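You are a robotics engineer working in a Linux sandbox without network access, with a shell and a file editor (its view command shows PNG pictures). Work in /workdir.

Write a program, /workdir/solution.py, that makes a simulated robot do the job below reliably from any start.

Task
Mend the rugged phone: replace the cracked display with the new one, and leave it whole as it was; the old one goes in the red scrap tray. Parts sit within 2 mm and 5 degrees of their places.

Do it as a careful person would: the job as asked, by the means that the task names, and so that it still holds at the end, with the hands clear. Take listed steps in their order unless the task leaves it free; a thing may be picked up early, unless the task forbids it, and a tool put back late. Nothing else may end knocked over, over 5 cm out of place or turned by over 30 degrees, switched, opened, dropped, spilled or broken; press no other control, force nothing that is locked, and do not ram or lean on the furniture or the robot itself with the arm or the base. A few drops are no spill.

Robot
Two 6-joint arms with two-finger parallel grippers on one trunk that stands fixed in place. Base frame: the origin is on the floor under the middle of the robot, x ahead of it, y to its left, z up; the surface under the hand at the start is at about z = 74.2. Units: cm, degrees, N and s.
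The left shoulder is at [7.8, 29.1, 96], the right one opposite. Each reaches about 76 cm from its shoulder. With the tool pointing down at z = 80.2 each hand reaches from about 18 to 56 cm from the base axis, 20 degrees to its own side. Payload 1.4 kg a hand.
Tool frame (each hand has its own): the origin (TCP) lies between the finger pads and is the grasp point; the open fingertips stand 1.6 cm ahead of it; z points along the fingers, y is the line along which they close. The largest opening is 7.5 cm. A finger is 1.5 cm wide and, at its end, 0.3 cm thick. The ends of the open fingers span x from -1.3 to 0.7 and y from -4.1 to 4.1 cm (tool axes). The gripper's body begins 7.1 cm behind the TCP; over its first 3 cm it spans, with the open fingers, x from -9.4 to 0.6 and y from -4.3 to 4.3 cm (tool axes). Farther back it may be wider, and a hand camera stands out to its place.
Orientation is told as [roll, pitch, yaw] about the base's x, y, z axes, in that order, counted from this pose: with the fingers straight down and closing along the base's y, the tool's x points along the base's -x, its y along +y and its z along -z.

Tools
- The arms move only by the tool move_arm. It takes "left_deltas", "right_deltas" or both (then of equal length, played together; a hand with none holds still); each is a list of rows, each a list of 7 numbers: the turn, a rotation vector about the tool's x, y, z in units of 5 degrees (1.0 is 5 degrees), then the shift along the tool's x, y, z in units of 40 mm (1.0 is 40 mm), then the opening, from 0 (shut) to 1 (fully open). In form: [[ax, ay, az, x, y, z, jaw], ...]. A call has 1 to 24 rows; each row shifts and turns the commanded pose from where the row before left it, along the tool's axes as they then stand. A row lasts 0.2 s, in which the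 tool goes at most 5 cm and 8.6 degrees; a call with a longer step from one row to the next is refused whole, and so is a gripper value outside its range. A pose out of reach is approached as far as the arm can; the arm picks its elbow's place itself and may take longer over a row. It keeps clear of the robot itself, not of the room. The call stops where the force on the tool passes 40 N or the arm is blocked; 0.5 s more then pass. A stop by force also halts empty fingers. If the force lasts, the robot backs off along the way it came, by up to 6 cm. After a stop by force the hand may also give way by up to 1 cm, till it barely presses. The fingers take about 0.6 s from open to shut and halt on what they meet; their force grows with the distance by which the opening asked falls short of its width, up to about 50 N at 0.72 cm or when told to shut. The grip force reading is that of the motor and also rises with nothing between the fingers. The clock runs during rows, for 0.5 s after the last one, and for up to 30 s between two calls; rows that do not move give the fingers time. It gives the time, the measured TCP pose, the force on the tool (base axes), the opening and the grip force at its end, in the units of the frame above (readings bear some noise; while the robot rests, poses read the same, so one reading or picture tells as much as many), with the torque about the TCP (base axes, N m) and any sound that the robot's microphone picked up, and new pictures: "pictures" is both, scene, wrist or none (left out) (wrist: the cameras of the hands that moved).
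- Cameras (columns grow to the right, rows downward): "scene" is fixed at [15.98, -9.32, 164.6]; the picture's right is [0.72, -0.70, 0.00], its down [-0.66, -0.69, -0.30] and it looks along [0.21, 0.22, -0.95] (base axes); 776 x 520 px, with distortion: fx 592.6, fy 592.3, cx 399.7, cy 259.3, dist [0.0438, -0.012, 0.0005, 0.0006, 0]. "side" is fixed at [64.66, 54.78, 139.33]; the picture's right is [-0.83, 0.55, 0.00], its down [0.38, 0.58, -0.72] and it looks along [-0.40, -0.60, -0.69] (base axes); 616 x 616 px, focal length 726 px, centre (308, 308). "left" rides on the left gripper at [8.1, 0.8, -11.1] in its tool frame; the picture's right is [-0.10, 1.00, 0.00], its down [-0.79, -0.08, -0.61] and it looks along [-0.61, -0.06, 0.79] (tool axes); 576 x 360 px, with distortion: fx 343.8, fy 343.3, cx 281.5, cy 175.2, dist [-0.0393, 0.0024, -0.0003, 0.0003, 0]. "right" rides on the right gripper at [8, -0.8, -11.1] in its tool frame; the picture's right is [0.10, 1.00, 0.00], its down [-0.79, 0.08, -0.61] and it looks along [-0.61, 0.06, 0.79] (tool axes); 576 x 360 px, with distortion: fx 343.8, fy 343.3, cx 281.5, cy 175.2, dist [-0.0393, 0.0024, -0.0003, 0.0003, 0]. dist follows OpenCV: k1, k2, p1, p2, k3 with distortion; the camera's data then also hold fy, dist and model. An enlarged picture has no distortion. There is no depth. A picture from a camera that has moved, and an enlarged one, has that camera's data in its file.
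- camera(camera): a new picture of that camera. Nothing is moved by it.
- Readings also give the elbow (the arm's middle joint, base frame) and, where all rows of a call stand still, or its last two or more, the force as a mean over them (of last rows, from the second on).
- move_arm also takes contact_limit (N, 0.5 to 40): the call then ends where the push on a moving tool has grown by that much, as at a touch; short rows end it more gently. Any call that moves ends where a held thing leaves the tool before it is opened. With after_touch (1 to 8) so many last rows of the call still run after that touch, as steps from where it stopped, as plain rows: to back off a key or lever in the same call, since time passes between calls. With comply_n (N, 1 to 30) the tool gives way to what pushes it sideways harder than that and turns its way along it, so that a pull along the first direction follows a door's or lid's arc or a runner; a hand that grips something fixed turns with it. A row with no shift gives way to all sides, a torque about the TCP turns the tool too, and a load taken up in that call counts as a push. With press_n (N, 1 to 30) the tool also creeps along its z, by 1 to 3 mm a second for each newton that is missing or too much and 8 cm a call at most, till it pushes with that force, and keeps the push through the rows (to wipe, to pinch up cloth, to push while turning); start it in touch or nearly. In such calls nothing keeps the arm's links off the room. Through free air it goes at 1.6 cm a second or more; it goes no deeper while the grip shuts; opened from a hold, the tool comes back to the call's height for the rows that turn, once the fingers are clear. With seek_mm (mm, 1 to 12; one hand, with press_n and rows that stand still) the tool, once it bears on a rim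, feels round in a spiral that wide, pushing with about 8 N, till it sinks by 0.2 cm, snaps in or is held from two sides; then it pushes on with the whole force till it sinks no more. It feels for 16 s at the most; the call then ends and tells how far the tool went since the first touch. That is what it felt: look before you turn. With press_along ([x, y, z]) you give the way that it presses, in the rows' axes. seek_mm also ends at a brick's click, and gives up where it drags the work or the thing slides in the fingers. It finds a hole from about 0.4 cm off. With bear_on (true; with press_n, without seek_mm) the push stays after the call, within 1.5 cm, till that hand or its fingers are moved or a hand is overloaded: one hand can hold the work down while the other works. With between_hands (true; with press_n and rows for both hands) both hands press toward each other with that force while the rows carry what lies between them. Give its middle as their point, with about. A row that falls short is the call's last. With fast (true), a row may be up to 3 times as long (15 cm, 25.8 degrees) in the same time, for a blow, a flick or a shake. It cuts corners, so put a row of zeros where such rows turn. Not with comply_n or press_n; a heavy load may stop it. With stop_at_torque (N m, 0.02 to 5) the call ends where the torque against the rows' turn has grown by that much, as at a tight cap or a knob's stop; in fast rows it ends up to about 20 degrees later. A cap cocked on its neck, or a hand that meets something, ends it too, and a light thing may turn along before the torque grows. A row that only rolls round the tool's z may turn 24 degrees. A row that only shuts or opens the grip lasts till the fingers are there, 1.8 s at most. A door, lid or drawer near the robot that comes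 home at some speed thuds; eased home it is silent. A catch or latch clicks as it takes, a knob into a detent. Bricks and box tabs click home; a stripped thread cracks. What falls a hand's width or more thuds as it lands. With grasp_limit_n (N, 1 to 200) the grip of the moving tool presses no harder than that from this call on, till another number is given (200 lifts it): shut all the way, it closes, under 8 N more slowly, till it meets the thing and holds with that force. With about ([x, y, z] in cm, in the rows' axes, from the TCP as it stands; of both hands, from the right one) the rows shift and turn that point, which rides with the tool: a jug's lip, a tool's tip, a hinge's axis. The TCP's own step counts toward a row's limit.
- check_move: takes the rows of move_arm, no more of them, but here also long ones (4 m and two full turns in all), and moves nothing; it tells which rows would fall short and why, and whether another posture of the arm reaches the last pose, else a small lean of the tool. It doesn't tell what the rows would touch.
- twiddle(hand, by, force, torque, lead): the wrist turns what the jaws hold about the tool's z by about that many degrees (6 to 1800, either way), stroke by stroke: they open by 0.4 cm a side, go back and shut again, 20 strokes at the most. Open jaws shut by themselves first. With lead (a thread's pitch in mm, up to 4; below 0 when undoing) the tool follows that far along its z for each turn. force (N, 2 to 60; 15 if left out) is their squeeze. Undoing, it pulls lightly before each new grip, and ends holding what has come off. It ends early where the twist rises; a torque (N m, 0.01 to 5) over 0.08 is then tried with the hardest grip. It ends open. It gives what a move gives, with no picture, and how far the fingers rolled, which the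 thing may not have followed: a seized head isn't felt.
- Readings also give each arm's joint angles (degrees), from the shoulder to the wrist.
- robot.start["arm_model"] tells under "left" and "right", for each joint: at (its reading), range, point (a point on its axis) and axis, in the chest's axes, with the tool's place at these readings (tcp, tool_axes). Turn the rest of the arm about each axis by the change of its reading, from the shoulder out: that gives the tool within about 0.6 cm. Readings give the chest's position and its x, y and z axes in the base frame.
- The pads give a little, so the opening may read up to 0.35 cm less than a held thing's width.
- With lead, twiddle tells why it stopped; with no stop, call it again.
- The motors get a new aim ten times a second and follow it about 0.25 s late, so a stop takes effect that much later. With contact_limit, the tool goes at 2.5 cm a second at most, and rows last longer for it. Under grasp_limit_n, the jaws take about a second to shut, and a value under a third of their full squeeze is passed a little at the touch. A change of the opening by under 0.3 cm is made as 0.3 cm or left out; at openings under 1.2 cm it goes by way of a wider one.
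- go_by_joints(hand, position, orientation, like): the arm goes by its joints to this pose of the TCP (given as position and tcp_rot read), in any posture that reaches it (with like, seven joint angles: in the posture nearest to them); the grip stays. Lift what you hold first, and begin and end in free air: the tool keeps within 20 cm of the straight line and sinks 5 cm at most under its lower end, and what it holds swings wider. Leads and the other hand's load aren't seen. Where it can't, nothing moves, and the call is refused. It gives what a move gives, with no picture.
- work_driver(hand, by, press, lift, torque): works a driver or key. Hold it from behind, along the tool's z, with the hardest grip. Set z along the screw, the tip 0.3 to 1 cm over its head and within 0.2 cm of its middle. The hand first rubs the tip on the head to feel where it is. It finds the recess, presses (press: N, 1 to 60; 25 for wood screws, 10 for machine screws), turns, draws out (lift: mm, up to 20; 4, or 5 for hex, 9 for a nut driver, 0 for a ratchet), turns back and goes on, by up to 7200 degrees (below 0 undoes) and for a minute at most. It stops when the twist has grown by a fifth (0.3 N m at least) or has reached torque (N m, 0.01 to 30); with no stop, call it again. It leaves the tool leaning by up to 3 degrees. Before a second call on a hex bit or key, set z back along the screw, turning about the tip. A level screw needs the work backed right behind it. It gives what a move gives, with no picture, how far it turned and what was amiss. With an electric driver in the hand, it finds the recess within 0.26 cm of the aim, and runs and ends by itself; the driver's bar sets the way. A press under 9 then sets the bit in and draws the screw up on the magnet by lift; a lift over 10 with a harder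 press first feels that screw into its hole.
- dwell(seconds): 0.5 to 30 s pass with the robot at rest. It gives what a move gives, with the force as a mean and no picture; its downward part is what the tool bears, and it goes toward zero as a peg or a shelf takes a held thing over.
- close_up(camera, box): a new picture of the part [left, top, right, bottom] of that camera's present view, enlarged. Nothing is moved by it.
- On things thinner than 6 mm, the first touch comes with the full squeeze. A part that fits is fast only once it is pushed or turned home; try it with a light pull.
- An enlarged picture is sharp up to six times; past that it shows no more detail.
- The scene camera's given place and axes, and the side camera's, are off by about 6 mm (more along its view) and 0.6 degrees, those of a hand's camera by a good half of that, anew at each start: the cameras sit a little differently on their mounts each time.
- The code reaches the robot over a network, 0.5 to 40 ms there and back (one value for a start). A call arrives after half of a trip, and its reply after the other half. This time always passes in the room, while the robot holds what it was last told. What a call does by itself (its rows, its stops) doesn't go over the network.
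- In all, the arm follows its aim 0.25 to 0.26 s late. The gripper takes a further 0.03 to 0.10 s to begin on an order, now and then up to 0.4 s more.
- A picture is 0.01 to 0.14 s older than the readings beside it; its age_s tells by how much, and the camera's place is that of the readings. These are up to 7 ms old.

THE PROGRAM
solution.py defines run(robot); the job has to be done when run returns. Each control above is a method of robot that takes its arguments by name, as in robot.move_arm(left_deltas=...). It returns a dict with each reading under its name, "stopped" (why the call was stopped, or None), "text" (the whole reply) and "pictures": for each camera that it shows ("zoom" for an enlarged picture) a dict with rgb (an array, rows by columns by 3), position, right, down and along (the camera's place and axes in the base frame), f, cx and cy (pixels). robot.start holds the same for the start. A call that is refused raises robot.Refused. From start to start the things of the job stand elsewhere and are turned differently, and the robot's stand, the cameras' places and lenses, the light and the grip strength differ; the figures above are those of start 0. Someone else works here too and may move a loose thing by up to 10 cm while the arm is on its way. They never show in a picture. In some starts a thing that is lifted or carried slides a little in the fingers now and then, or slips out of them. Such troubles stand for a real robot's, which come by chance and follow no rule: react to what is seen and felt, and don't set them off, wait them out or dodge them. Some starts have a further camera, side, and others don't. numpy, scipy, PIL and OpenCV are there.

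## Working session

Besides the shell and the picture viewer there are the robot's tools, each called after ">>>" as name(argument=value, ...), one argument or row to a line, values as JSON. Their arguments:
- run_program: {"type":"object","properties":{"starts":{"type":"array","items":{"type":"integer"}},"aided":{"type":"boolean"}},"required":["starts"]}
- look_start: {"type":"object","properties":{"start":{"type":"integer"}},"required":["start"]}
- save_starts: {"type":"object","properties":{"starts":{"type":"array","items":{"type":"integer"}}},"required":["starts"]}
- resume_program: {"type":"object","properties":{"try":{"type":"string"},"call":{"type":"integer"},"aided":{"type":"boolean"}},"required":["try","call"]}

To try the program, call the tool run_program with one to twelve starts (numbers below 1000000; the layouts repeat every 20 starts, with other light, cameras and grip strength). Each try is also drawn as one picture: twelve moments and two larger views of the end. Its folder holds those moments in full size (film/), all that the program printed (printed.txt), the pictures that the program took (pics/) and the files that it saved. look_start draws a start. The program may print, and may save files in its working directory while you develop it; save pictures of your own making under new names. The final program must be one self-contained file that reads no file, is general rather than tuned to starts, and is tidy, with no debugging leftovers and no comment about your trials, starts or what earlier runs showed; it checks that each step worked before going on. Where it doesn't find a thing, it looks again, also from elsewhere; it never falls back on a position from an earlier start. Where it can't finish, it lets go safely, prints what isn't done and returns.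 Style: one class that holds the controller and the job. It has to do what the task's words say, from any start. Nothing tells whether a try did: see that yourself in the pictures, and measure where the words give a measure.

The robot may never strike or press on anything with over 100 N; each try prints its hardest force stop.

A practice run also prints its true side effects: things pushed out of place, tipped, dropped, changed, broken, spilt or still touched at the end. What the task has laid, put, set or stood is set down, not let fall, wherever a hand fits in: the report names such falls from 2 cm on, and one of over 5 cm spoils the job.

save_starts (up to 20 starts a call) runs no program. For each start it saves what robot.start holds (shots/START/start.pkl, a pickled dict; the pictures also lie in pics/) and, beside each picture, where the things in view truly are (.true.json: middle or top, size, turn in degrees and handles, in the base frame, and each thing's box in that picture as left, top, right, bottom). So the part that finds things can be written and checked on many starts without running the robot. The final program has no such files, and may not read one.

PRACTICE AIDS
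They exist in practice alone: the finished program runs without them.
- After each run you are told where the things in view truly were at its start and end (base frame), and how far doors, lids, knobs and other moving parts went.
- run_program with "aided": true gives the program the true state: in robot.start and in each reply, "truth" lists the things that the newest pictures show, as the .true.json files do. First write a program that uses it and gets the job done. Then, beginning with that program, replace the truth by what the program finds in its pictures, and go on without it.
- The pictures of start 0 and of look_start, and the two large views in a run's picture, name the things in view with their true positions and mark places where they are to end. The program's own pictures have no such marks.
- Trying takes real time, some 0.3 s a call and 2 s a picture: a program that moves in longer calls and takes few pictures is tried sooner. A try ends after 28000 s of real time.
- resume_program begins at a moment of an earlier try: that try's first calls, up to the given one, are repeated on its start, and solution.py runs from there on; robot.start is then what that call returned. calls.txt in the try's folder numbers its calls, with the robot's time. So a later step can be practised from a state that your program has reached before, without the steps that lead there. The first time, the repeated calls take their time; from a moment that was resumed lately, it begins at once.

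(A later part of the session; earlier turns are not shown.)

View /tmp/a.png

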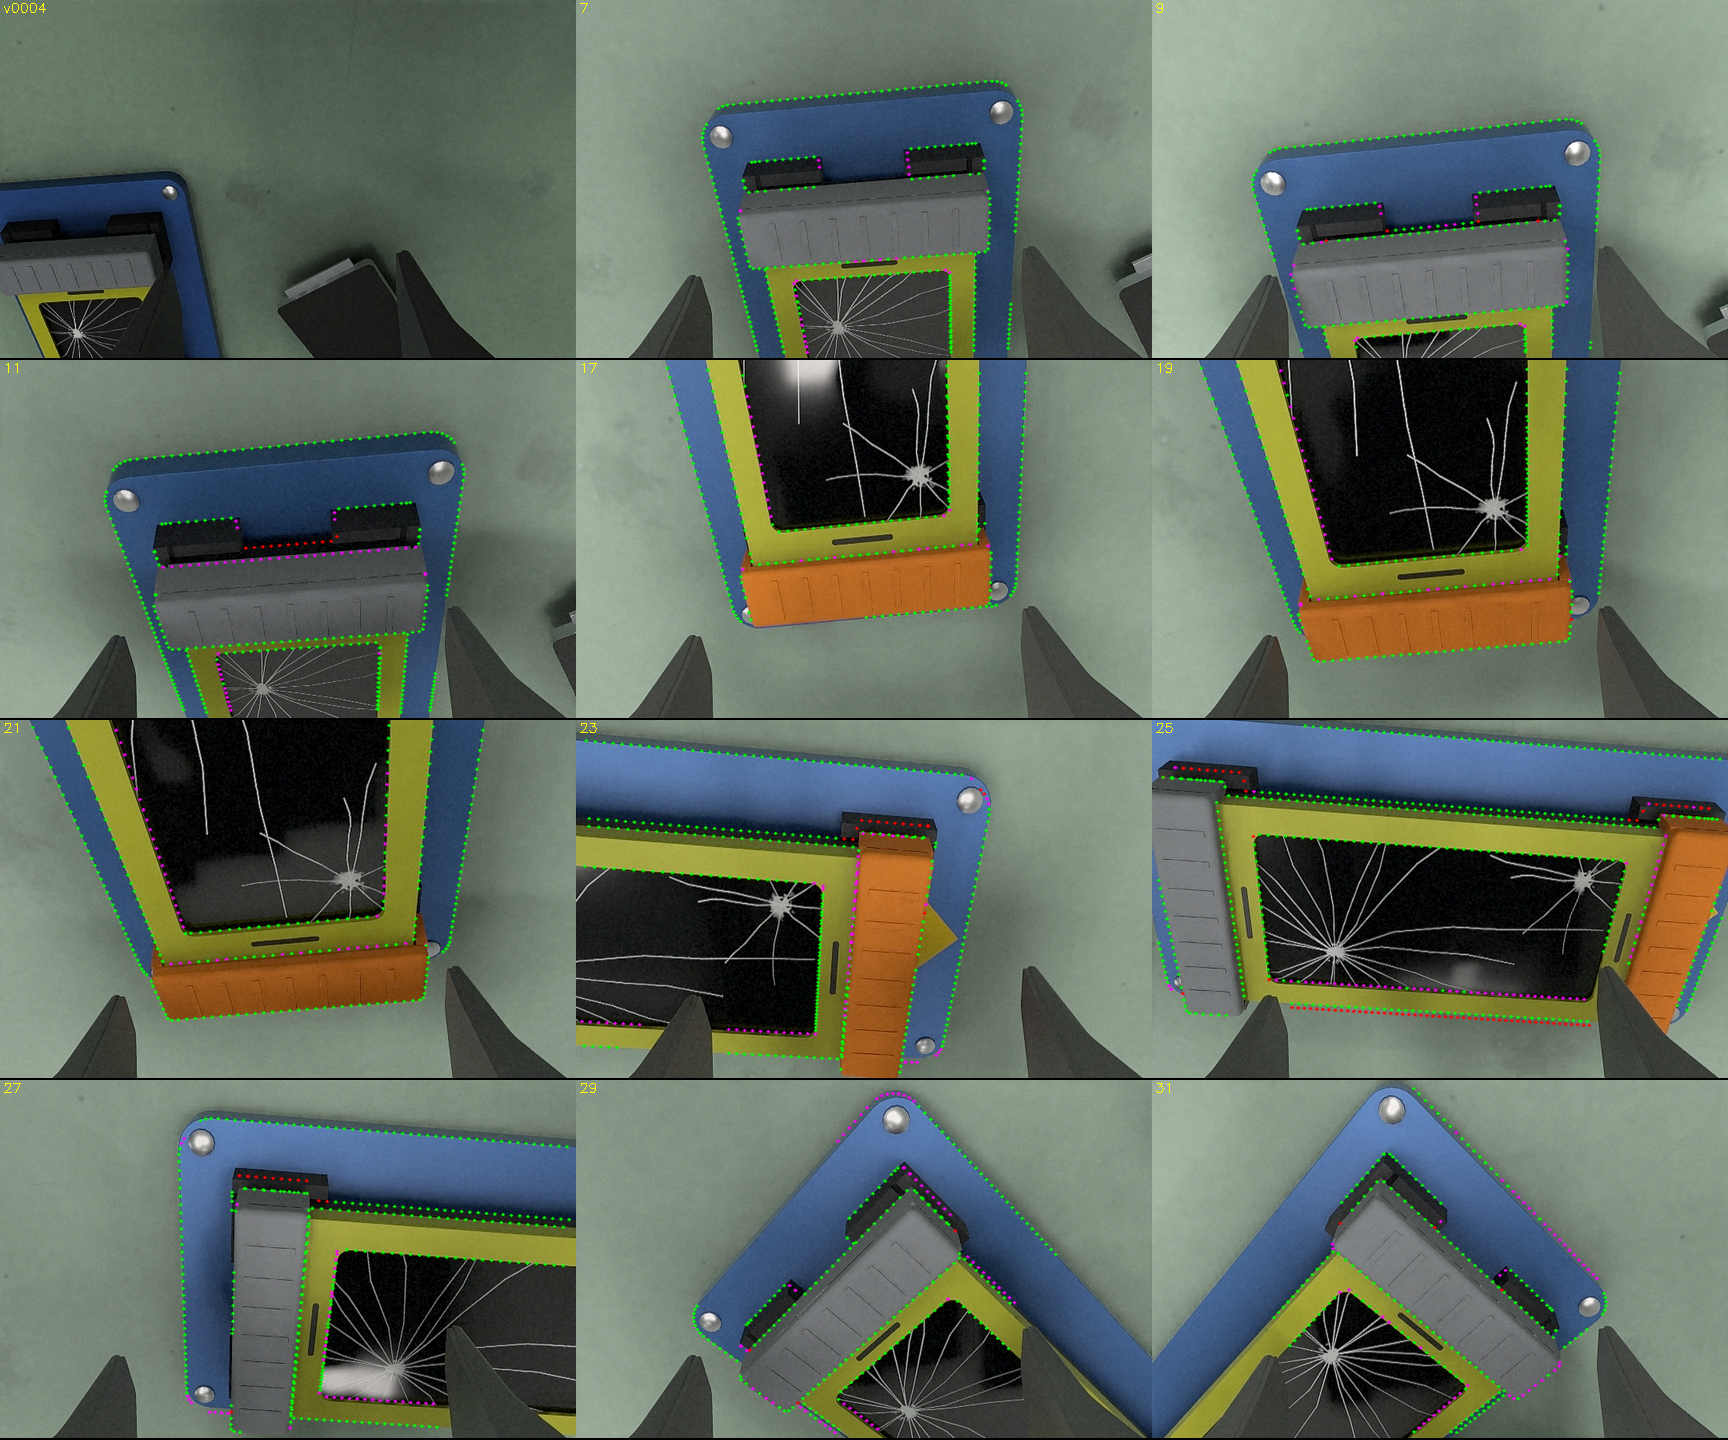

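```bash
cd /workdir; ls dev runs; cat dev/p1.py
```

```text
dev:
base.py
ctl0.py
dv.py
e11.py
e12.py
e13.py
e14.py
e15.py
e16.py
e17.py
e18.py
e19.py
e20.py
e21.py
e22.py
e23.py
e24.py
e25.py
e26.py
e27.py
e28.py
e29.py
e30.py
e31.py
e32.py
fing.py
geo1.py
geo2.py
hand.py
harness.py
kfit.py
lag.py
lag2.py
mont.py
mv.py
p1.py
p2.py
plot.py
res.py
resid.py
search.py
search2.py
t1.py
tab.py
top.py
vis0.py
x1.py

runs:
002_start15
003_start15
004_start15
005_start15
006_start15
007_start15
008_start1
008_start15
008_start19
009_start15
010_start15
011_start15
012_start15
013_start15
014_start15
015_start15
016_start15
017_start15
018_start15
019_start15
020_start15
021_start15
022_start15
023_start15
024_start15
025_start15
026_start15
027_start15
028_start15
029_start15
030_start15
031_start15
032_start35
"""Replace the cracked display of a rugged phone.

The left hand takes the phone apart and builds it up again. The right hand holds the phone down
while the snap fits are pulled off, and lays the old display in the scrap tray. Every grasp and
every fit is steered by matching the parts' edges in the hand camera's pictures.
Units are cm, degrees and N. A pose is a 4 x 4 matrix.
"""
import itertools

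import cv2
import numpy as np
from scipy.spatial import ConvexHull
from scipy.spatial.transform import Rotation


# ---------------------------------------------------------------- geometry

DOWN = np.diag([-1., 1., -1.])      # the tool's axes with the fingers straight down


def pose(place=(0, 0, 0), axes=None):
    T = np.eye(4)
    T[:3, 3] = place
    if axes is not None:
        T[:3, :3] = axes
    return T


def turn(x=0., y=0., z=0.):
    return Rotation.from_euler('xyz', [x, y, z], degrees=True).as_matrix()


def rise(height):
    return pose([0, 0, height])


def inv(T):
    return pose(-T[:3, :3].T @ T[:3, 3], T[:3, :3].T)


def apply(T, points):
    return np.asarray(points) @ T[:3, :3].T + T[:3, 3]


def twist(v):
    return pose(v[:3], Rotation.from_rotvec(v[3:], degrees=True).as_matrix())


def gap(A, B):
    """The shift and the rotation vector that lead from pose B to pose A."""
    turned = Rotation.from_matrix(A[:3, :3] @ B[:3, :3].T).as_rotvec(degrees=True)
    return np.r_[A[:3, 3] - B[:3, 3], turned]


def stepped(T, v):
    return pose(T[:3, 3] + v[:3], twist(v)[:3, :3] @ T[:3, :3])


def between(A, B, step, angle):
    """Evenly spaced poses from just after A up to B."""
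    v = gap(B, A)
    count = max(1, int(np.ceil(max(np.linalg.norm(v[:3]) / step, np.linalg.norm(v[3:]) / angle))))
    return [stepped(A, v * (i + 1) / count) for i in range(count)]


def heading(T):
    return np.degrees(np.arctan2(T[1, 0], T[0, 0]))


def flat(x, y, z, yaw):
    return pose([x, y, z], turn(z=yaw))


def corners(x, y, z):
    return np.array(list(itertools.product(x, y, z)), float)


# ---------------------------------------------------------------- the arms

JOINTS = [0, 1, 3, 4, 5, 6]                         # the six joints among the seven readings
STIFFNESS = np.array([80., 80, 80, 10, 10, 10])     # N m per radian
BACKLASH = np.array([.1, 0, 0, .07, .09, .12])      # degrees by which a link trails its motor
FRICTION = [[.42, 1.25, .8, .66, .62, .55],         # degrees by which a joint trails, going up
            [.42, 1.8, .95, .66, .62, .58]]         # and going down


def arm_model(start, hand):
    model = start['arm_model'][hand]
    chest = pose(start['chest position'], np.array(start['chest axes']).T)
    axis = np.array(model['axis'])[JOINTS] @ chest[:3, :3].T
    tool = pose(model['tcp'], Rotation.from_matrix(np.array(model['tool_axes']).T).as_matrix())
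    return dict(at=np.array(model['at'])[JOINTS], range=np.array(model['range'])[JOINTS],
                point=apply(chest, np.array(model['point'])[JOINTS]),
                axis=axis / np.linalg.norm(axis, axis=1)[:, None], tool=chest @ tool)


def chain(arm, q):
    """The tool's pose, and a point on each joint's axis and its direction."""
    turns = Rotation.from_rotvec(arm['axis'] * (q - arm['at'])[:, None], degrees=True).as_matrix()
    T, points, axes = np.eye(4), [], []
    for point, axis, R in zip(arm['point'], arm['axis'], turns):
        points.append(apply(T, point))
        axes.append(T[:3, :3] @ axis)
        T = T @ pose(point - R @ point, R)
    return T @ arm['tool'], np.array(points), np.array(axes)


def forward(arm, q):
    return chain(arm, q)[0]


def jacobian(arm, q):
    T, points, axes = chain(arm, q)
    return np.vstack([np.radians(np.cross(axes, T[:3, 3] - points)).T, axes.T])


def inverse(arm, T, q):
    """Joint angles near q that give the pose T, or None."""
    q = np.array(q, float)
    for _ in range(25):
        error = gap(T, forward(arm, q))
        if np.abs(error).max() < 1e-3:
            return q
        J = jacobian(arm, q)
        step = np.linalg.solve(J.T @ J + 1e-5 * np.eye(6), J.T @ error)
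        q += step * min(1, 25 / np.abs(step).max())
        q[2] = max(q[2], 15)
    return None


def posture(arm, T):
    """The elbow-up joint angles that give the pose T, or None if a joint would be near its end."""
    wrist = apply(T, [-4.4, 0, -16.6]) - arm['point'][0]
    swing = -np.degrees(np.arctan2(wrist[1], wrist[0]))
    q = inverse(arm, T, [swing, 40, 85, 45, 90, 0])
    if q is None:
        return None
    q[5] = (q[5] + 180) % 360 - 180
    inside = (q > arm['range'][:, 0] + 5) & (q < arm['range'][:, 1] - 5)
    return q if inside.all() and q[2] > 35 else None


def pushing(arm, q, force):
    """The commanded pose that makes the soft joints, standing at q, push with this force."""
    torque = np.degrees(jacobian(arm, q)[:3].T @ force) / 100
    return forward(arm, q + np.degrees(torque / STIFFNESS))


# ---------------------------------------------------------------- what the things look like

# Colour, and how much darker and brighter than that it may appear next to its neighbours.
MATERIALS = dict(
    mat=((118, 138, 120), .7, 1.05), blue=((38, 61, 102), .65, 1.2), yellow=((148, 151, 44), .55, 1.1),
    orange=((203, 97, 28), .4, 1.1), grey=((88, 90, 88), .55, 1.4), black=((22, 22, 22), .5, 1.5),
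    glass=((16, 16, 16), .4, 14), metal=((130, 132, 130), .45, 1.8), deck=((95, 96, 94), .8, 1.3),
    cell=((52, 52, 52), .8, 1.15), board=((30, 88, 48), .7, 1.2), red=((150, 52, 48), .5, 1.3),
    finger=((42, 42, 42), .6, 1.2))
NAMES = list(MATERIALS)
MAT, METAL, FINGER = (NAMES.index(name) for name in ('mat', 'metal', 'finger'))


def tones(rgb):
    """Brightness, red against green and yellow against blue, on a log scale."""
    r, g, b = np.moveaxis(np.log(np.asarray(rgb, np.float32) + 14), -1, 0)
    return np.stack([(r + g + b) / 5, r - g, (r + g) / 2 - b], -1)


TONE = tones([colour for colour, _, _ in MATERIALS.values()])
BRIGHTNESS = tones([[np.multiply(colour, k) for k in span] for colour, *span in MATERIALS.values()])[..., 0]


def block(material, x, y, z, radius=0., edges=True, step=.22):
    """An upright block with rounded corners: its bounding planes and points along its edges."""
    middle = np.array([np.mean(x), np.mean(y), np.mean(z)])
    core = np.array([np.ptp(x), np.ptp(y), np.ptp(z)]) / 2 - [radius, radius, 0]
    around = np.arange(16) * np.pi / 8
    normals = np.r_[np.c_[np.cos(around), np.sin(around), 0 * around], [[0, 0, 1], [0, 0, -1]]]
    offsets = normals @ middle + np.abs(normals) @ core + radius * (normals[:, 2] == 0)
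    points, tangents = [], []
    for k in range(4 if edges else 0):
        out = turn(z=90 * k)[:, 0].round()
        along = np.array([-out[1], out[0], 0])
        depth, half = abs(out @ core), abs(along @ core)
        count = int(2 * half / step)
        rim = [(out * (depth + radius) + along * half * (2 * (i + .5) / count - 1), out) for i in range(count)]
        count = int(np.ceil(2.4 * radius / step))
        for angle in (np.arange(count) + .5) / max(count, 1) * np.pi / 2:
            normal = out * np.cos(angle) + along * np.sin(angle)
            rim.append((out * depth + along * half + normal * radius, normal))
        for (point, normal), level in itertools.product(rim, (core[2], -core[2])[:1 + (core[2] > .03)]):
            points.append(middle + point + [0, 0, level])
            tangents.append([-normal[1], normal[0], 0])
    return dict(material=NAMES.index(material), normals=normals, offsets=offsets,
                points=np.reshape(points, (-1, 3)), tangents=np.reshape(tangents, (-1, 3)))


def lump(material, points):
    """A convex body that hides what lies behind it."""
    planes = np.resize(np.unique(ConvexHull(points).equations.round(5), axis=0), (18, 4))
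    return dict(material=NAMES.index(material), normals=planes[:, :3], offsets=-planes[:, 3],
                points=np.zeros((0, 3)), tangents=np.zeros((0, 3)))


def span(half):
    return -half, half


def fixture_shape():
    shape = [block('blue', span(9.2), span(4.55), (0, .78), .82),
             block('black', span(5.2), span(1.9), (.78, 1.4), edges=False),
             lump('yellow', [[x, y, z] for x, y in ((7.5, -1.1), (7.5, 1.1), (8.9, 0)) for z in (.7, .8)])]
    for a, b in itertools.product((1, -1), repeat=2):
        shape += [block('black', (a * 5.75, a * 7.74), (b * 2.95, b * 3.38), (.78, 1.75)),
                  block('black', (a * 7.3, a * 7.74), (b * 1.3, b * 3.38), (.78, 1.75)),
                  block('metal', (a * 8.2, a * 8.9), (b * 3.55, b * 4.25), (.78, .98), .35, edges=False)]
    return shape


def body_shape():
    shape = [block('black', span(7.2), span(2.85), (1.4, 2.38), .49),
             block('deck', span(7.2), span(2.85), (2.38, 2.4), .49),
             block('cell', (-4.5, 1.38), span(2.), (2.4, 2.41), .3),
             block('board', (2.08, 4.6), span(2.), (2.4, 2.41), .2),
             block('orange', (5.2, 5.62), span(1.74), (2.4, 2.41))]
    for a in (1, -1):
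        shape += [block('black', (a * 5.69, a * 6.56), span(2.42), (2.4, 2.5)),
                  block('black', span(4.98), (a * 2.55, a * 2.665), (2.4, 2.55))]
        shape += [block('metal', (a * 5.85, a * 6.15), (b * 1.45, b * 1.75), (2.5, 2.86), .15, edges=False)
                  for b in (1, -1)]
    return shape


def display_shape():
    return [block('metal', span(5.19), span(2.5), (0, .46), .3, edges=False),
            block('glass', span(5.19), span(2.5), (.46, .48), .3),
            block('orange', (5, 5.65), span(1.74), (0, .1)),
            block('metal', (-5.65, -5), span(1.74), (0, .1))]


def bracket_shape():
    """Only the top face, since the polished sides mirror their surroundings."""
    return [block('metal', span(.52), span(2.19), (.37, .39), step=.15)] + [
        block('mat', span(.21), (b * 1.39, b * 1.81), (.39, .4), .21, step=.12) for b in (1, -1)]


def bezel_shape():
    shape = [block('black', (5.36, 5.52), span(.8), (.7, .71), edges=False)]
    for a in (1, -1):
        shape += [block('yellow', span(6.7), (a * 2.29, a * 3), (.52, .7)),
                  block('yellow', span(6.7), (a * 2.72, a * 3), (0, .52)),
                  block('yellow', (a * 5.02, a * 6.7), span(2.5), (.52, .7)),
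                  block('yellow', (a * 6.2, a * 7.2), span(3), (0, .7), .48)]
    return shape


def bumper_shape(material, end):
    return [block(material, span(.85), span(3.3), (.87, 1.28), .15),
            block(material, (end * .6, end * .85), span(3.05), (0, .87))] + [
        block(material, span(.85), (b * 3.05, b * 3.3), (0, .87)) for b in (1, -1)]


def finger_shape(opening, margin=.15):
    levels = [(1.6 + margin, -.45, .3), (.2, -1.75, .65), (-2, -3.7, 1.7), (-7.1, -9.4, 4.2)]
    return [lump('finger', [[x, side * y, z] for z, back, thick in pair for x in (back - margin, .65 + margin)
                            for y in (opening / 2 - margin, opening / 2 + thick + margin)])
            for side in (1, -1) for pair in zip(levels, levels[1:])] + [
        lump('finger', corners((-9.6, .8), span(6), (-12, -6.5)))]


def finger_outline(opening):
    """Points along the fingers' outline as the hand camera sees it, and their tangents."""
    lines = [((-1.711, .006, .2), (-.504, .016, 1.618), 8), ((-.504, .016, 1.618), (.6, .016, 1.608), 8),
             ((.62, .14, 1.6), (.62, .22, 1.6), 4), ((.65, .271, 1.55), (.65, .55, 0), 12)]
    points, tangents = [], []
    for side, (a, b, count) in itertools.product((1, -1), lines):
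        a, b = (np.add(end, [0, opening / 2, 0]) * [1, side, 1] for end in (a, b))
        points += list(np.linspace(a + .12 * (b - a), b - .12 * (b - a), count))
        tangents += [(a - b) * side] * count
    return np.array(points), np.array(tangents)


# ---------------------------------------------------------------- matching edges in a picture

def make_view(picture):
    """A picture without distortion, with its camera's data."""
    rgb, f = picture['rgb'], picture['f']
    centre = np.array([picture['cx'], picture['cy']]) - .5
    if 'dist' in picture:
        lens = [np.array([[f, 0, centre[0]], [0, fy, centre[1]], [0, 0, 1]]) for fy in (picture['fy'], f)]
        rgb = cv2.undistort(rgb, lens[0], np.array(picture['dist']), None, lens[1])
    axes = Rotation.from_matrix(np.c_[picture['right'], picture['down'], picture['along']]).as_matrix()
    return dict(rgb=rgb.astype(np.float32), f=f, centre=centre, size=np.array(rgb.shape[1::-1]),
                pose=pose(picture['position'], axes))


def pixels(view, points):
    return points[..., :2] / np.maximum(points[..., 2:], 1e-3) * view['f'] + view['centre']


def read_at(image, uv):
    uv = uv.astype(np.float32)
    return cv2.remap(image, uv[..., 0], uv[..., 1], cv2.INTER_LINEAR, borderMode=cv2.BORDER_REPLICATE)


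def placed(scene, name):
    """The pose of a node of a scene in the frame of the scene's root."""
    return placed(scene, scene[name]['on']) @ scene[name]['pose'] if name in scene else np.eye(4)


def cast(view, scene, uv):
    """The depth and the material of what each pixel shows; the mat where it shows nothing else."""
    rays = np.c_[(uv - view['centre']) / view['f'], np.ones(len(uv))].astype(np.float32)
    depth, material = np.full(len(uv), 1e3), np.zeros(len(uv), int)
    for name, node in scene.items():
        T = placed(scene, name)
        for solid in node.get('shape', ()):
            normals = solid['normals'] @ T[:3, :3].T
            slope = normals.astype(np.float32) @ rays.T + 1e-9
            reach = (solid['offsets'] + normals @ T[:3, 3]).astype(np.float32)[:, None] / slope
            enter, leave = np.where(slope < 0, reach, -1e3).max(0), np.where(slope > 0, reach, 1e3).min(0)
            hit = (0 < enter) & (enter < leave) & (enter < depth - 1e-3)
            depth[hit], material[hit] = enter[hit], solid['material']
    return depth, material


def project_edges(view, T, points, tangents):
    uv = pixels(view, apply(T, points))
    along = pixels(view, apply(T, points + .01 * tangents)) - uv
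    along /= np.linalg.norm(along, axis=1)[:, None] + 1e-9
    return dict(points=points, uv=uv, normal=np.c_[-along[:, 1], along[:, 0]], depth=apply(T, points)[:, 2])


def chosen(samples, keep):
    return {key: value[keep] for key, value in samples.items()}


def visible_edges(view, scene, names):
    """The points on these things' edges that show as a border between two materials."""
    found = []
    for name in names:
        points, tangents = (np.concatenate([solid[key] for solid in scene[name]['shape']])
                            for key in ('points', 'tangents'))
        found.append(dict(project_edges(view, placed(scene, name), points, tangents),
                          name=np.full(len(points), name)))
    S = {key: np.concatenate([part[key] for part in found]) for key in found[0]}
    S = chosen(S, (S['depth'] > 1) & (S['uv'] > 5).all(1) & (S['uv'] < view['size'] - 6).all(1))
    beside = S['uv'] + np.array([-3.5, -1, 1, 3.5])[:, None, None] * S['normal']
    depth, material = (a.reshape(4, -1) for a in cast(view, scene, beside.reshape(-1, 2)))
    S['a'], S['b'] = material[1], material[2]
    in_front = (np.abs(depth[1:3] - S['depth']) < .08 + 4 * S['depth'] / view['f']).any(0)
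    border = (material[0] == S['a']) & (S['a'] != S['b']) & (S['b'] == material[3])
    return chosen(S, in_front & border & (material != FINGER).all(0))


def by_tint(S):
    """The samples between metal and mat, which differ in tint but not reliably in brightness."""
    return ((np.minimum(S['a'], S['b']) == MAT) & (np.maximum(S['a'], S['b']) == METAL))[:, None, None]


def likeness(S, change):
    """How much each change of tone looks like the border between its sample's two materials."""
    a, b = S['a'][:, None], S['b'][:, None]
    change = np.where(by_tint(S), change * [0, 2, 1], change)
    expected = np.broadcast_to(TONE[b] - TONE[a], change.shape).copy()
    size = np.clip(np.linalg.norm(expected, axis=-1), .25, .6)
    expected[..., 0] = np.clip(change[..., 0], BRIGHTNESS[b, 0] - BRIGHTNESS[a, 1], BRIGHTNESS[b, 1] - BRIGHTNESS[a, 0])
    along = (change * expected).sum(-1) / (np.linalg.norm(expected, axis=-1) + 1e-3)
    cosine = along / (np.linalg.norm(change, axis=-1) + .01)
    return np.sqrt(np.clip(along / size, 0, 1.3)) * np.clip(cosine, 0, 1) ** 3


def find_edges(view, S, reach):
    """Search across each sample for its border; gives where it is and how good it looks."""
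    if not len(S['uv']):
        return S['uv'], np.zeros(0)
    steps = np.arange(-reach - 4, reach + 4.01, .5)
    line = S['uv'][:, None] + steps[:, None] * S['normal'][:, None]
    profile = sum(read_at(view['rgb'], line + k * S['normal'][:, None, ::-1] * [1, -1]) for k in (-1.5, 0, 1.5)) / 3
    tone = tones(profile)
    score = likeness(S, tone[:, 12:-4] - tone[:, 4:-12])
    best = (score * (1 - .35 * (steps[8:-8] / reach) ** 2)).argmax(1)
    rows = np.arange(len(best))
    quality = score[rows, best]
    profile = np.where(by_tint(S), 100 * tone * [0, 1, 0], profile)
    for _ in range(2):
        window = profile[rows[:, None], best[:, None] + np.arange(2, 15)]
        before, after = window[:, :2].mean(1, keepdims=True), window[:, -2:].mean(1, keepdims=True)
        share = ((window - before) * (after - before)).sum(2) / (((after - before) ** 2).sum(2) + 1e-3)
        offset = steps[best + 8] + (.5 - np.clip(share[:, 1:-1], -.2, 1.2)).sum(1) / 2
        best = np.clip(np.round((offset + reach) * 2).astype(int), 0, score.shape[1] - 1)
    return S['uv'] + offset[:, None] * S['normal'], quality


def find_shift(view, S, reach, scale=3):
    """The shift of the whole picture, up to reach pixels, under which the samples match best."""
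    if not len(S['uv']):
        return np.zeros(2)
    small = cv2.resize(view['rgb'], None, fx=1 / scale, fy=1 / scale, interpolation=cv2.INTER_AREA)
    small = cv2.GaussianBlur(tones(small), (0, 0), .7)
    grid = np.arange(-(reach // scale), reach // scale + 1) * scale
    shifts = np.stack(np.meshgrid(grid, grid), -1).reshape(-1, 2)
    S = chosen(S, np.linspace(0, len(S['uv']) - 1, min(160, len(S['uv']))).astype(int))
    sides = [read_at(small, ((S['uv'] + k * S['normal'])[:, None] + shifts + .5) / scale - .5) for k in (-4, 4)]
    score = likeness(S, sides[1] - sides[0]).mean(0)
    return shifts[(score * (1 - .15 * (shifts ** 2).sum(1) / reach ** 2)).argmax()]


def adjust(view, scene, priors, S, seen, quality, tolerance):
    """Move the scene's free nodes so that the samples fall on the borders seen; gives the misses."""
    def carried_by(name, node):
        return name == node or name in scene and carried_by(scene[name]['on'], node)

    groups = {name: S['name'] == name for name in set(S['name'])}
    for _ in range(5):
        points = np.zeros_like(S['points'])
        for name, rows in groups.items():
            points[rows] = apply(placed(scene, name), S['points'][rows])
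        miss = ((pixels(view, points) - seen) * S['normal']).sum(1)
        depth = points[:, 2:]
        slope = np.c_[S['normal'], -(S['normal'] * points[:, :2] / depth).sum(1)] * view['f'] / depth
        columns, drift = [], []
        for node, (start, spread) in priors.items():
            T = placed(scene, node)
            rows = np.isin(S['name'], [name for name in groups if carried_by(name, node)])
            lever = np.radians(np.cross(points - T[:3, 3], slope))
            columns.append(np.c_[slope @ T[:3, :3], lever @ T[:3, :3]] * rows[:, None])
            drift.append(gap(inv(start) @ scene[node]['pose'], np.eye(4)))
        J = np.hstack(columns)
        firmness = 1 / np.concatenate([spread for _, spread in priors.values()]) ** 2
        weight = (quality > .4) * quality / (1 + (miss / tolerance) ** 2) ** 2 / (1.5 * tolerance) ** 2
        step = -np.linalg.solve(J.T @ (J * weight[:, None]) + np.diag(firmness),
                                J.T @ (weight * miss) + firmness * np.concatenate(drift))
        for node, v in zip(priors, step.reshape(-1, 6)):
            scene[node]['pose'] = scene[node]['pose'] @ twist(v)
    return miss


def track(view, scene, names, spreads, search=0):
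    """Fit the nodes named in spreads, each within its six spreads, to the edges of the named things.

    With search, the things may be that many pixels off. Gives each thing's number of visible
    edge points and the share of them that match."""
    priors = {node: (scene[node]['pose'], np.array(spread, float)) for node, spread in spreads.items()}
    if search:
        S = visible_edges(view, scene, names)
        adjust(view, scene, priors, S, S['uv'] + find_shift(view, S, search), np.ones(len(S['uv'])), 8.)
    for reach in (12, 7, 4, 3):
        S = visible_edges(view, scene, names)
        seen, quality = find_edges(view, S, reach)
        miss = adjust(view, scene, priors, S, seen, quality, max(1., reach / 3))
    good = (quality > .4) & (np.abs(miss) < 1.3)
    return {name: ((S['name'] == name).sum(), good[S['name'] == name].sum() / max(1, (S['name'] == name).sum()))
            for name in names}
```

```bash
cd /workdir; cat dev/p2.py; cat dev/harness.py
```

```text
# ---------------------------------------------------------------- the parts

def part(shape, seat, length, width, height, tips, opening, entry, play):
    """A part's shape, its seat on the body, its half length, half width and height, how high above
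    its foot the fingertips take it and how wide they open for it, the height over its seat at
    which it enters, and how far off it may be when it does."""
    return dict(shape=shape, seat=pose(seat), length=length, width=width, height=height, tips=tips,
                opening=opening, entry=entry, play=play)


PARTS = {
    'grey bumper': part(bumper_shape('grey', -1), (-6.65, 0, 2.25), .85, 3.3, 1.3, .45, 7.5, .9, .06),
    'orange bumper': part(bumper_shape('orange', 1), (6.65, 0, 2.25), .85, 3.3, 1.3, .45, 7.5, .9, .06),
    'bezel': part(bezel_shape(), (0, 0, 2.4), 7.2, 3., .7, .05, 7.3, .5, .06),
    'near bracket': part(bracket_shape(), (-6, 0, 2.5), .52, 2.19, .4, .07, 5.7, .4, .07),
    'far bracket': part(bracket_shape(), (6, 0, 2.5), .52, 2.19, .4, .07, 5.7, .4, .07),
    'cracked display': part(display_shape(), (0, 0, 2.4), 5.65, 2.5, .5, .25, 6.3, .15, .05),
    'new display': part(display_shape(), (0, 0, 2.4), 5.65, 2.5, .5, .2, 6.3, .15, .05)}

CLOSE_VIEW, LONG_VIEW = [130, 0, 430, 190], [85, 0, 475, 244]       # boxes in a hand camera's picture


def grasp_pose(name, lean, along=0.):
    """The tool's pose in a part's frame, leaning forward by lean, with the fingers at its two sides."""
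    axes = turn(y=-lean) @ DOWN
    tip = np.array([.05 + .01 * lean, 0, 1.6])
    height = PARTS[name]['tips'] + (.62 - tip[0]) * np.sin(np.radians(lean))
    return pose([along, 0, height] - axes @ tip, axes)


class Mender:
    """The controller of both arms, what is known of the bench, and the job."""

    def __init__(self, robot):
        self.robot = robot
        self.reply = robot.start
        self.heard = ''
        hands = ('left', 'right')
        self.arm = {hand: arm_model(robot.start, hand) for hand in hands}
        self.aim = {hand: self.reading(hand) for hand in hands}
        self.jaw = {hand: 1. for hand in hands}
        self.friction = {hand: np.array(FRICTION) for hand in hands}
        self.play = {hand: np.zeros(6) for hand in hands}
        self.bias = {hand: (np.zeros(3), np.eye(3)) for hand in hands}      # true against read pose
        self.in_camera = {}                                                 # each tool, seen from its camera
        self.things = {}                                                    # name: what it is on, pose, shape

    # ------------------------------------------------------------ readings

    def reading(self, hand):
        return pose(self.reply[hand + '_position'], turn(*self.reply[hand + '_tcp_rot']) @ DOWN)

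    def opening(self, hand):
        return self.reply[hand + '_gripper_width']

    def joints(self, hand):
        """The joint readings, refined by the finer reading of the tool's place."""
        q = np.array(self.reply[hand + '_joint angles'])[JOINTS]
        weight = np.array([6., 6, 6, 1, 1, 1])
        rows = np.r_[jacobian(self.arm[hand], q) * weight[:, None], np.eye(6)]
        error = np.r_[gap(self.reading(hand), forward(self.arm[hand], q)) * weight, np.zeros(6)]
        return q + np.linalg.lstsq(rows, error, rcond=None)[0]

    def reckoned(self, hand):
        """The tool's pose by the readings, less the play in the gears."""
        return stepped(self.reading(hand), -jacobian(self.arm[hand], self.joints(hand)) @ self.play[hand])

    def tool(self, hand):
        """Where the tool truly is."""
        shift, twist_axes = self.bias[hand]
        return pose(shift) @ self.reckoned(hand) @ pose(axes=twist_axes)

    def as_read(self, hand, T):
        """What the readings will say when the tool truly is at T."""
        shift, twist_axes = self.bias[hand]
        return pose(-shift) @ T @ pose(axes=twist_axes.T)

    def where(self, name):
        on = self.things[name]['on']
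        base = np.eye(4) if on == 'bench' else self.tool(on) if on in self.arm else self.where(on)
        return base @ self.things[name]['pose']

    def put(self, name, on, T):
        """Note that a thing now is at T, on the bench, on the phone's body or in a hand."""
        base = np.eye(4) if on == 'bench' else self.tool(on) if on in self.arm else self.where(on)
        self.things[name].update(on=on, pose=inv(base) @ T)

    def seat(self, name):
        return self.where('body') @ PARTS[name]['seat']

    # ------------------------------------------------------------ moving

    def command(self, hand, way, **options):
        """Send the arm's aim along these poses."""
        rows = []
        for goal in way:
            for T in between(self.aim[hand], goal, 4.8, 8.3):
                v, axes = gap(T, self.aim[hand]), self.aim[hand][:3, :3]
                rows.append([*map(float, axes.T @ v[3:] / 5), *map(float, axes.T @ v[:3] / 4), self.jaw[hand]])
                self.aim[hand] = T
        for first in range(0, len(rows), 24):
            before = self.joints(hand)
            self.reply = self.robot.move_arm(**{hand + '_deltas': rows[first:first + 24]}, **options)
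            self.play[hand] = np.clip(self.play[hand] + self.joints(hand) - before, -BACKLASH, BACKLASH)
            self.heard += self.reply['text'].partition('heard:')[2]
            if self.reply['stopped'] or 'out of reach' in self.reply['text']:
                raise RuntimeError(f"the {hand} arm fell short ({self.reply['stopped'] or 'out of reach'})")

    def leading(self, hand, q, direction):
        """The aim that makes the joints come to q in these directions, or rest there."""
        up, down = self.friction[hand]
        return forward(self.arm[hand], q + np.where(direction > 0, up, np.where(direction < 0, -down, (up - down) / 2)))

    def glide(self, hand, *goals, step=2.):
        """Move in straight lines through these true poses."""
        arm, q = self.arm[hand], self.joints(hand)
        T, way = forward(arm, q), []
        for goal in goals:
            for T in between(T, self.as_read(hand, goal), step, 3 * step):
                before, q = q, inverse(arm, T, q)
                if q is None or q[2] < 20:
                    raise RuntimeError(f'the {hand} arm cannot reach that far')
                way.append(self.leading(hand, q, (q - before) * (np.abs(q - before) > .03)))
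        self.command(hand, way + way[-1:])

    def slant(self, hand):
        """How the tool moves when the shoulder alone lifts it by 1 cm."""
        column = jacobian(self.arm[hand], self.joints(hand))[:, 1]
        return column / column[2]

    def gauge(self, hand, tolerance):
        """The matrix that weighs a pose's error by these six tolerances. What is off sideways
        counts as it would be once the shoulder had put the height right."""
        matrix = np.eye(6)
        matrix[:, 2] = -self.slant(hand)
        matrix[2, 2] = 1
        return matrix / np.array(tolerance)[:, None]

    def within(self, hand, goal, tolerance):
        return np.abs(self.gauge(hand, tolerance) @ gap(goal, self.tool(hand))).max() < 1

    def nudge(self, hand, goal, tolerance):
        """One small move toward a true pose, by those joints that do more good than their jitter does harm."""
        q, gauge = self.joints(hand), self.gauge(hand, tolerance)
        J = jacobian(self.arm[hand], q)
        effect, error = gauge @ J, gauge @ gap(goal, self.tool(hand))
        jitter = np.c_[np.linalg.solve(J, .04 * np.eye(6)), .09 * np.eye(6)]
        options = []
        for moved in list(itertools.product((False, True), repeat=6))[1:]:
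            change, moved = np.zeros(6), np.array(moved)
            change[moved] = np.linalg.lstsq(effect[:, moved], error, rcond=None)[0]
            cost = ((error - effect @ change) ** 2).sum() + ((effect[:, moved] @ jitter[moved]) ** 2).sum()
            options.append((cost, change))
        change = min(options, key=lambda option: option[0])[1]
        change = .85 * change + (BACKLASH * np.sign(change) - self.play[hand]) * (change != 0)
        self.command(hand, [self.leading(hand, q + change, change)] * 2)
        made = (self.joints(hand) - q) * np.sign(change)
        short = np.where(made < .4 * np.abs(change), .3, np.clip(np.abs(change) - made, -.4, .3))
        known = self.friction[hand]
        known[(change < 0).astype(int), range(6)] += .2 * short * (change != 0)
        known[:] = np.clip(known, np.multiply(FRICTION, .6), np.multiply(FRICTION, 1.6))

    def settle(self, hand, goal, tolerance, tries=12):
        """Nudge the tool until it is within these six tolerances of a true pose."""
        for _ in range(tries):
            if self.within(hand, goal, tolerance):
                return
            self.nudge(hand, goal, tolerance)

    def lower(self, hand, height):
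        """Sink to this height by the shoulder alone, so that the jitter of the other joints plays no part."""
        q = self.joints(hand)
        change = np.zeros(6)
        change[1] = (height - self.tool(hand)[2, 3]) / jacobian(self.arm[hand], q)[2, 1]
        count = int(abs(change[1]) / .3) + 1
        self.command(hand, [self.leading(hand, q + change * (i + 1) / count, change) for i in range(count)])

    def relax(self, hand):
        self.command(hand, [self.leading(hand, self.joints(hand), np.zeros(6))])

    def grip(self, hand, opening, force=25):
        self.jaw[hand] = opening / 7.5
        self.command(hand, [self.aim[hand]] * 3, grasp_limit_n=force)

    # ------------------------------------------------------------ looking

    def picture(self, camera, box=None):
        if box:
            return make_view(self.robot.close_up(camera=camera, box=box)['pictures']['zoom'])
        return make_view(self.robot.camera(camera=camera)['pictures'][camera])

    def calibrate(self, hand):
        """Find the fingers in the hand's own camera, over bare mat."""
        self.grip(hand, 5.3)
        view = self.picture(hand, CLOSE_VIEW)
        scene = {hand: dict(on='camera', pose=inv(view['pose']) @ self.reading(hand))}
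        priors = {hand: (scene[hand]['pose'], np.array([.5, .5, .5, .3, .3, .3]))}
        points, tangents = finger_outline(self.opening(hand))
        for reach in (45, 12, 7, 4, 3):
            S = project_edges(view, scene[hand]['pose'], points, tangents)
            S.update(name=np.full(len(points), hand), a=np.full(len(points), FINGER), b=np.zeros(len(points), int))
            if reach > 12:
                seen, quality = S['uv'] + find_shift(view, S, reach), np.ones(len(points))
            else:
                seen, quality = find_edges(view, S, reach)
            miss = adjust(view, scene, priors, S, seen, quality, min(8, max(1, reach / 3)))
        self.in_camera[hand] = scene[hand]['pose']
        return ((quality > .4) & (np.abs(miss) < 1.3)).mean() > .6

    def scene(self, hand):
        """All known things as a scene whose root is a hand's camera."""
        scene = {name: dict(thing) for name, thing in self.things.items()}
        for other in self.arm:
            scene[other] = dict(on='bench', pose=self.tool(other), shape=finger_shape(self.opening(other), .6))
        scene[hand] = dict(on='camera', pose=self.in_camera[hand], shape=finger_shape(self.opening(hand)))
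        scene['slack'] = dict(on=hand, pose=np.eye(4))
        scene['bench'] = dict(on='slack', pose=inv(self.tool(hand)))
        return scene

    def match(self, hand, view, names, spreads, search=0):
        """Track these things in a hand's picture and keep the result; gives how well each matched."""
        scene = self.scene(hand)
        shares = track(view, scene, names, spreads, search)
        truly, read = inv(scene['slack']['pose'] @ scene['bench']['pose']), self.reckoned(hand)
        self.bias[hand] = (truly[:3, 3] - read[:3, 3], read[:3, :3].T @ truly[:3, :3])
        for name in set(spreads) & set(self.things):
            self.things[name]['pose'] = scene[name]['pose']
        return shares

    def on_phone(self):
        return [name for name, thing in self.things.items() if thing['on'] == 'body']

    def look_at_phone(self, hand, box, search=0, held=None):
        view = self.picture(hand, box)
        names = ['fixture', 'body'] + self.on_phone()
        spreads = dict(slack=[1, 1, 1, 3, 3, 3] if search else [.2, .2, .2, .7, .7, .7], body=[.05, .05, 1e-3, 1e-2, 1e-2, .4])
        shares = self.match(hand, view, names, spreads, search)
        if held:
            shares.update(self.match(hand, view, [held], {held: [.15, .05, .08, .4, 2, .5]}))
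        return shares

# ---- development harness
import pickle, os
np.set_printoptions(precision=2,suppress=True,linewidth=170)
class Proxy:
    def __init__(s,robot,n0=0): s._r=robot; s.n=n0; s.start=robot.start; s.Refused=robot.Refused; s.log=[]; s.pic=None
    def __getattr__(s,k):
        f=getattr(s._r,k)
        def g(**kw):
            r=f(**kw); s.n+=1
            if k in('camera','close_up'):
                p=r['pictures']['zoom' if k=='close_up' else kw['camera']]; cv2.imwrite(f'v{s.n:04d}.png',p['rgb'][:,:,::-1]); s.pic=(s.n,kw['camera'],{a:b for a,b in p.items() if a!='rgb'})
            elif k!='check_move':
                s.log.append(dict(n=s.n,kw=kw,rep={a:b for a,b in r.items() if a not in('pictures','truth','text')}))
                if 'heard' in r['text']: print(f'   [{s.n}] HEARD',r['text'].split('heard:')[1].strip()[:60])
                if r['stopped']: print(f'   [{s.n}] STOPPED',r['stopped'])
                if 'out of reach' in r['text']: print(f'   [{s.n}] REACH',r['text'].split('out of reach')[1][20:170])
            return r
        return g
_track=track; TRACKS=[]; PROXY=[]
def strip(scene): return {k:dict(on=v['on'],pose=v['pose'],w=None) for k,v in scene.items()}
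def track(view,scene,names,spreads,search=0):
    before=strip(scene); r=_track(view,scene,names,spreads,search); m=PROXY[1]
    TRACKS.append(dict(pic=PROXY[0].pic,before=before,after=strip(scene),names=names,spreads=spreads,search=search,r=r,w={h:m.opening(h) for h in m.arm})); return r
KEEP=('aim','jaw','friction','bias','in_camera','heard')
def snapshot(m,tag):
    d={k:v for k,v in m.__dict__.items() if k not in('robot','reply','arm')}
    pickle.dump(d,open(f'state{m.robot.n:04d}.pkl','wb')); print(f'[{m.robot.n}] t={m.reply["time_s"]:.0f}',tag)
def begin(robot,state=None,n0=0,cls=None):
    if state: n0=int(state[-8:-4])
    p=Proxy(robot,n0); m=(cls or Mender)(p); PROXY[:]=[p,m]
    if state:
        m.__dict__.update(pickle.load(open('/workdir/runs/'+state,'rb')))
        for k,t in m.things.items():
            if k in PARTS: t['shape']=PARTS[k]['shape']
            if k=='body': t['shape']=body_shape()
            if k=='fixture': t['shape']=fixture_shape()
    return m
def finish(m): pickle.dump(dict(calls=m.robot.log,tracks=TRACKS),open('log.pkl','wb'))
def sh(r): return ' '.join(f"{k.split()[0][:5]}:{v[0]}/{v[1]:.2f}" for k,v in r.items())
def off(m,name): return gap(inv(m.seat(name))@m.where(name),np.eye(4))
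```

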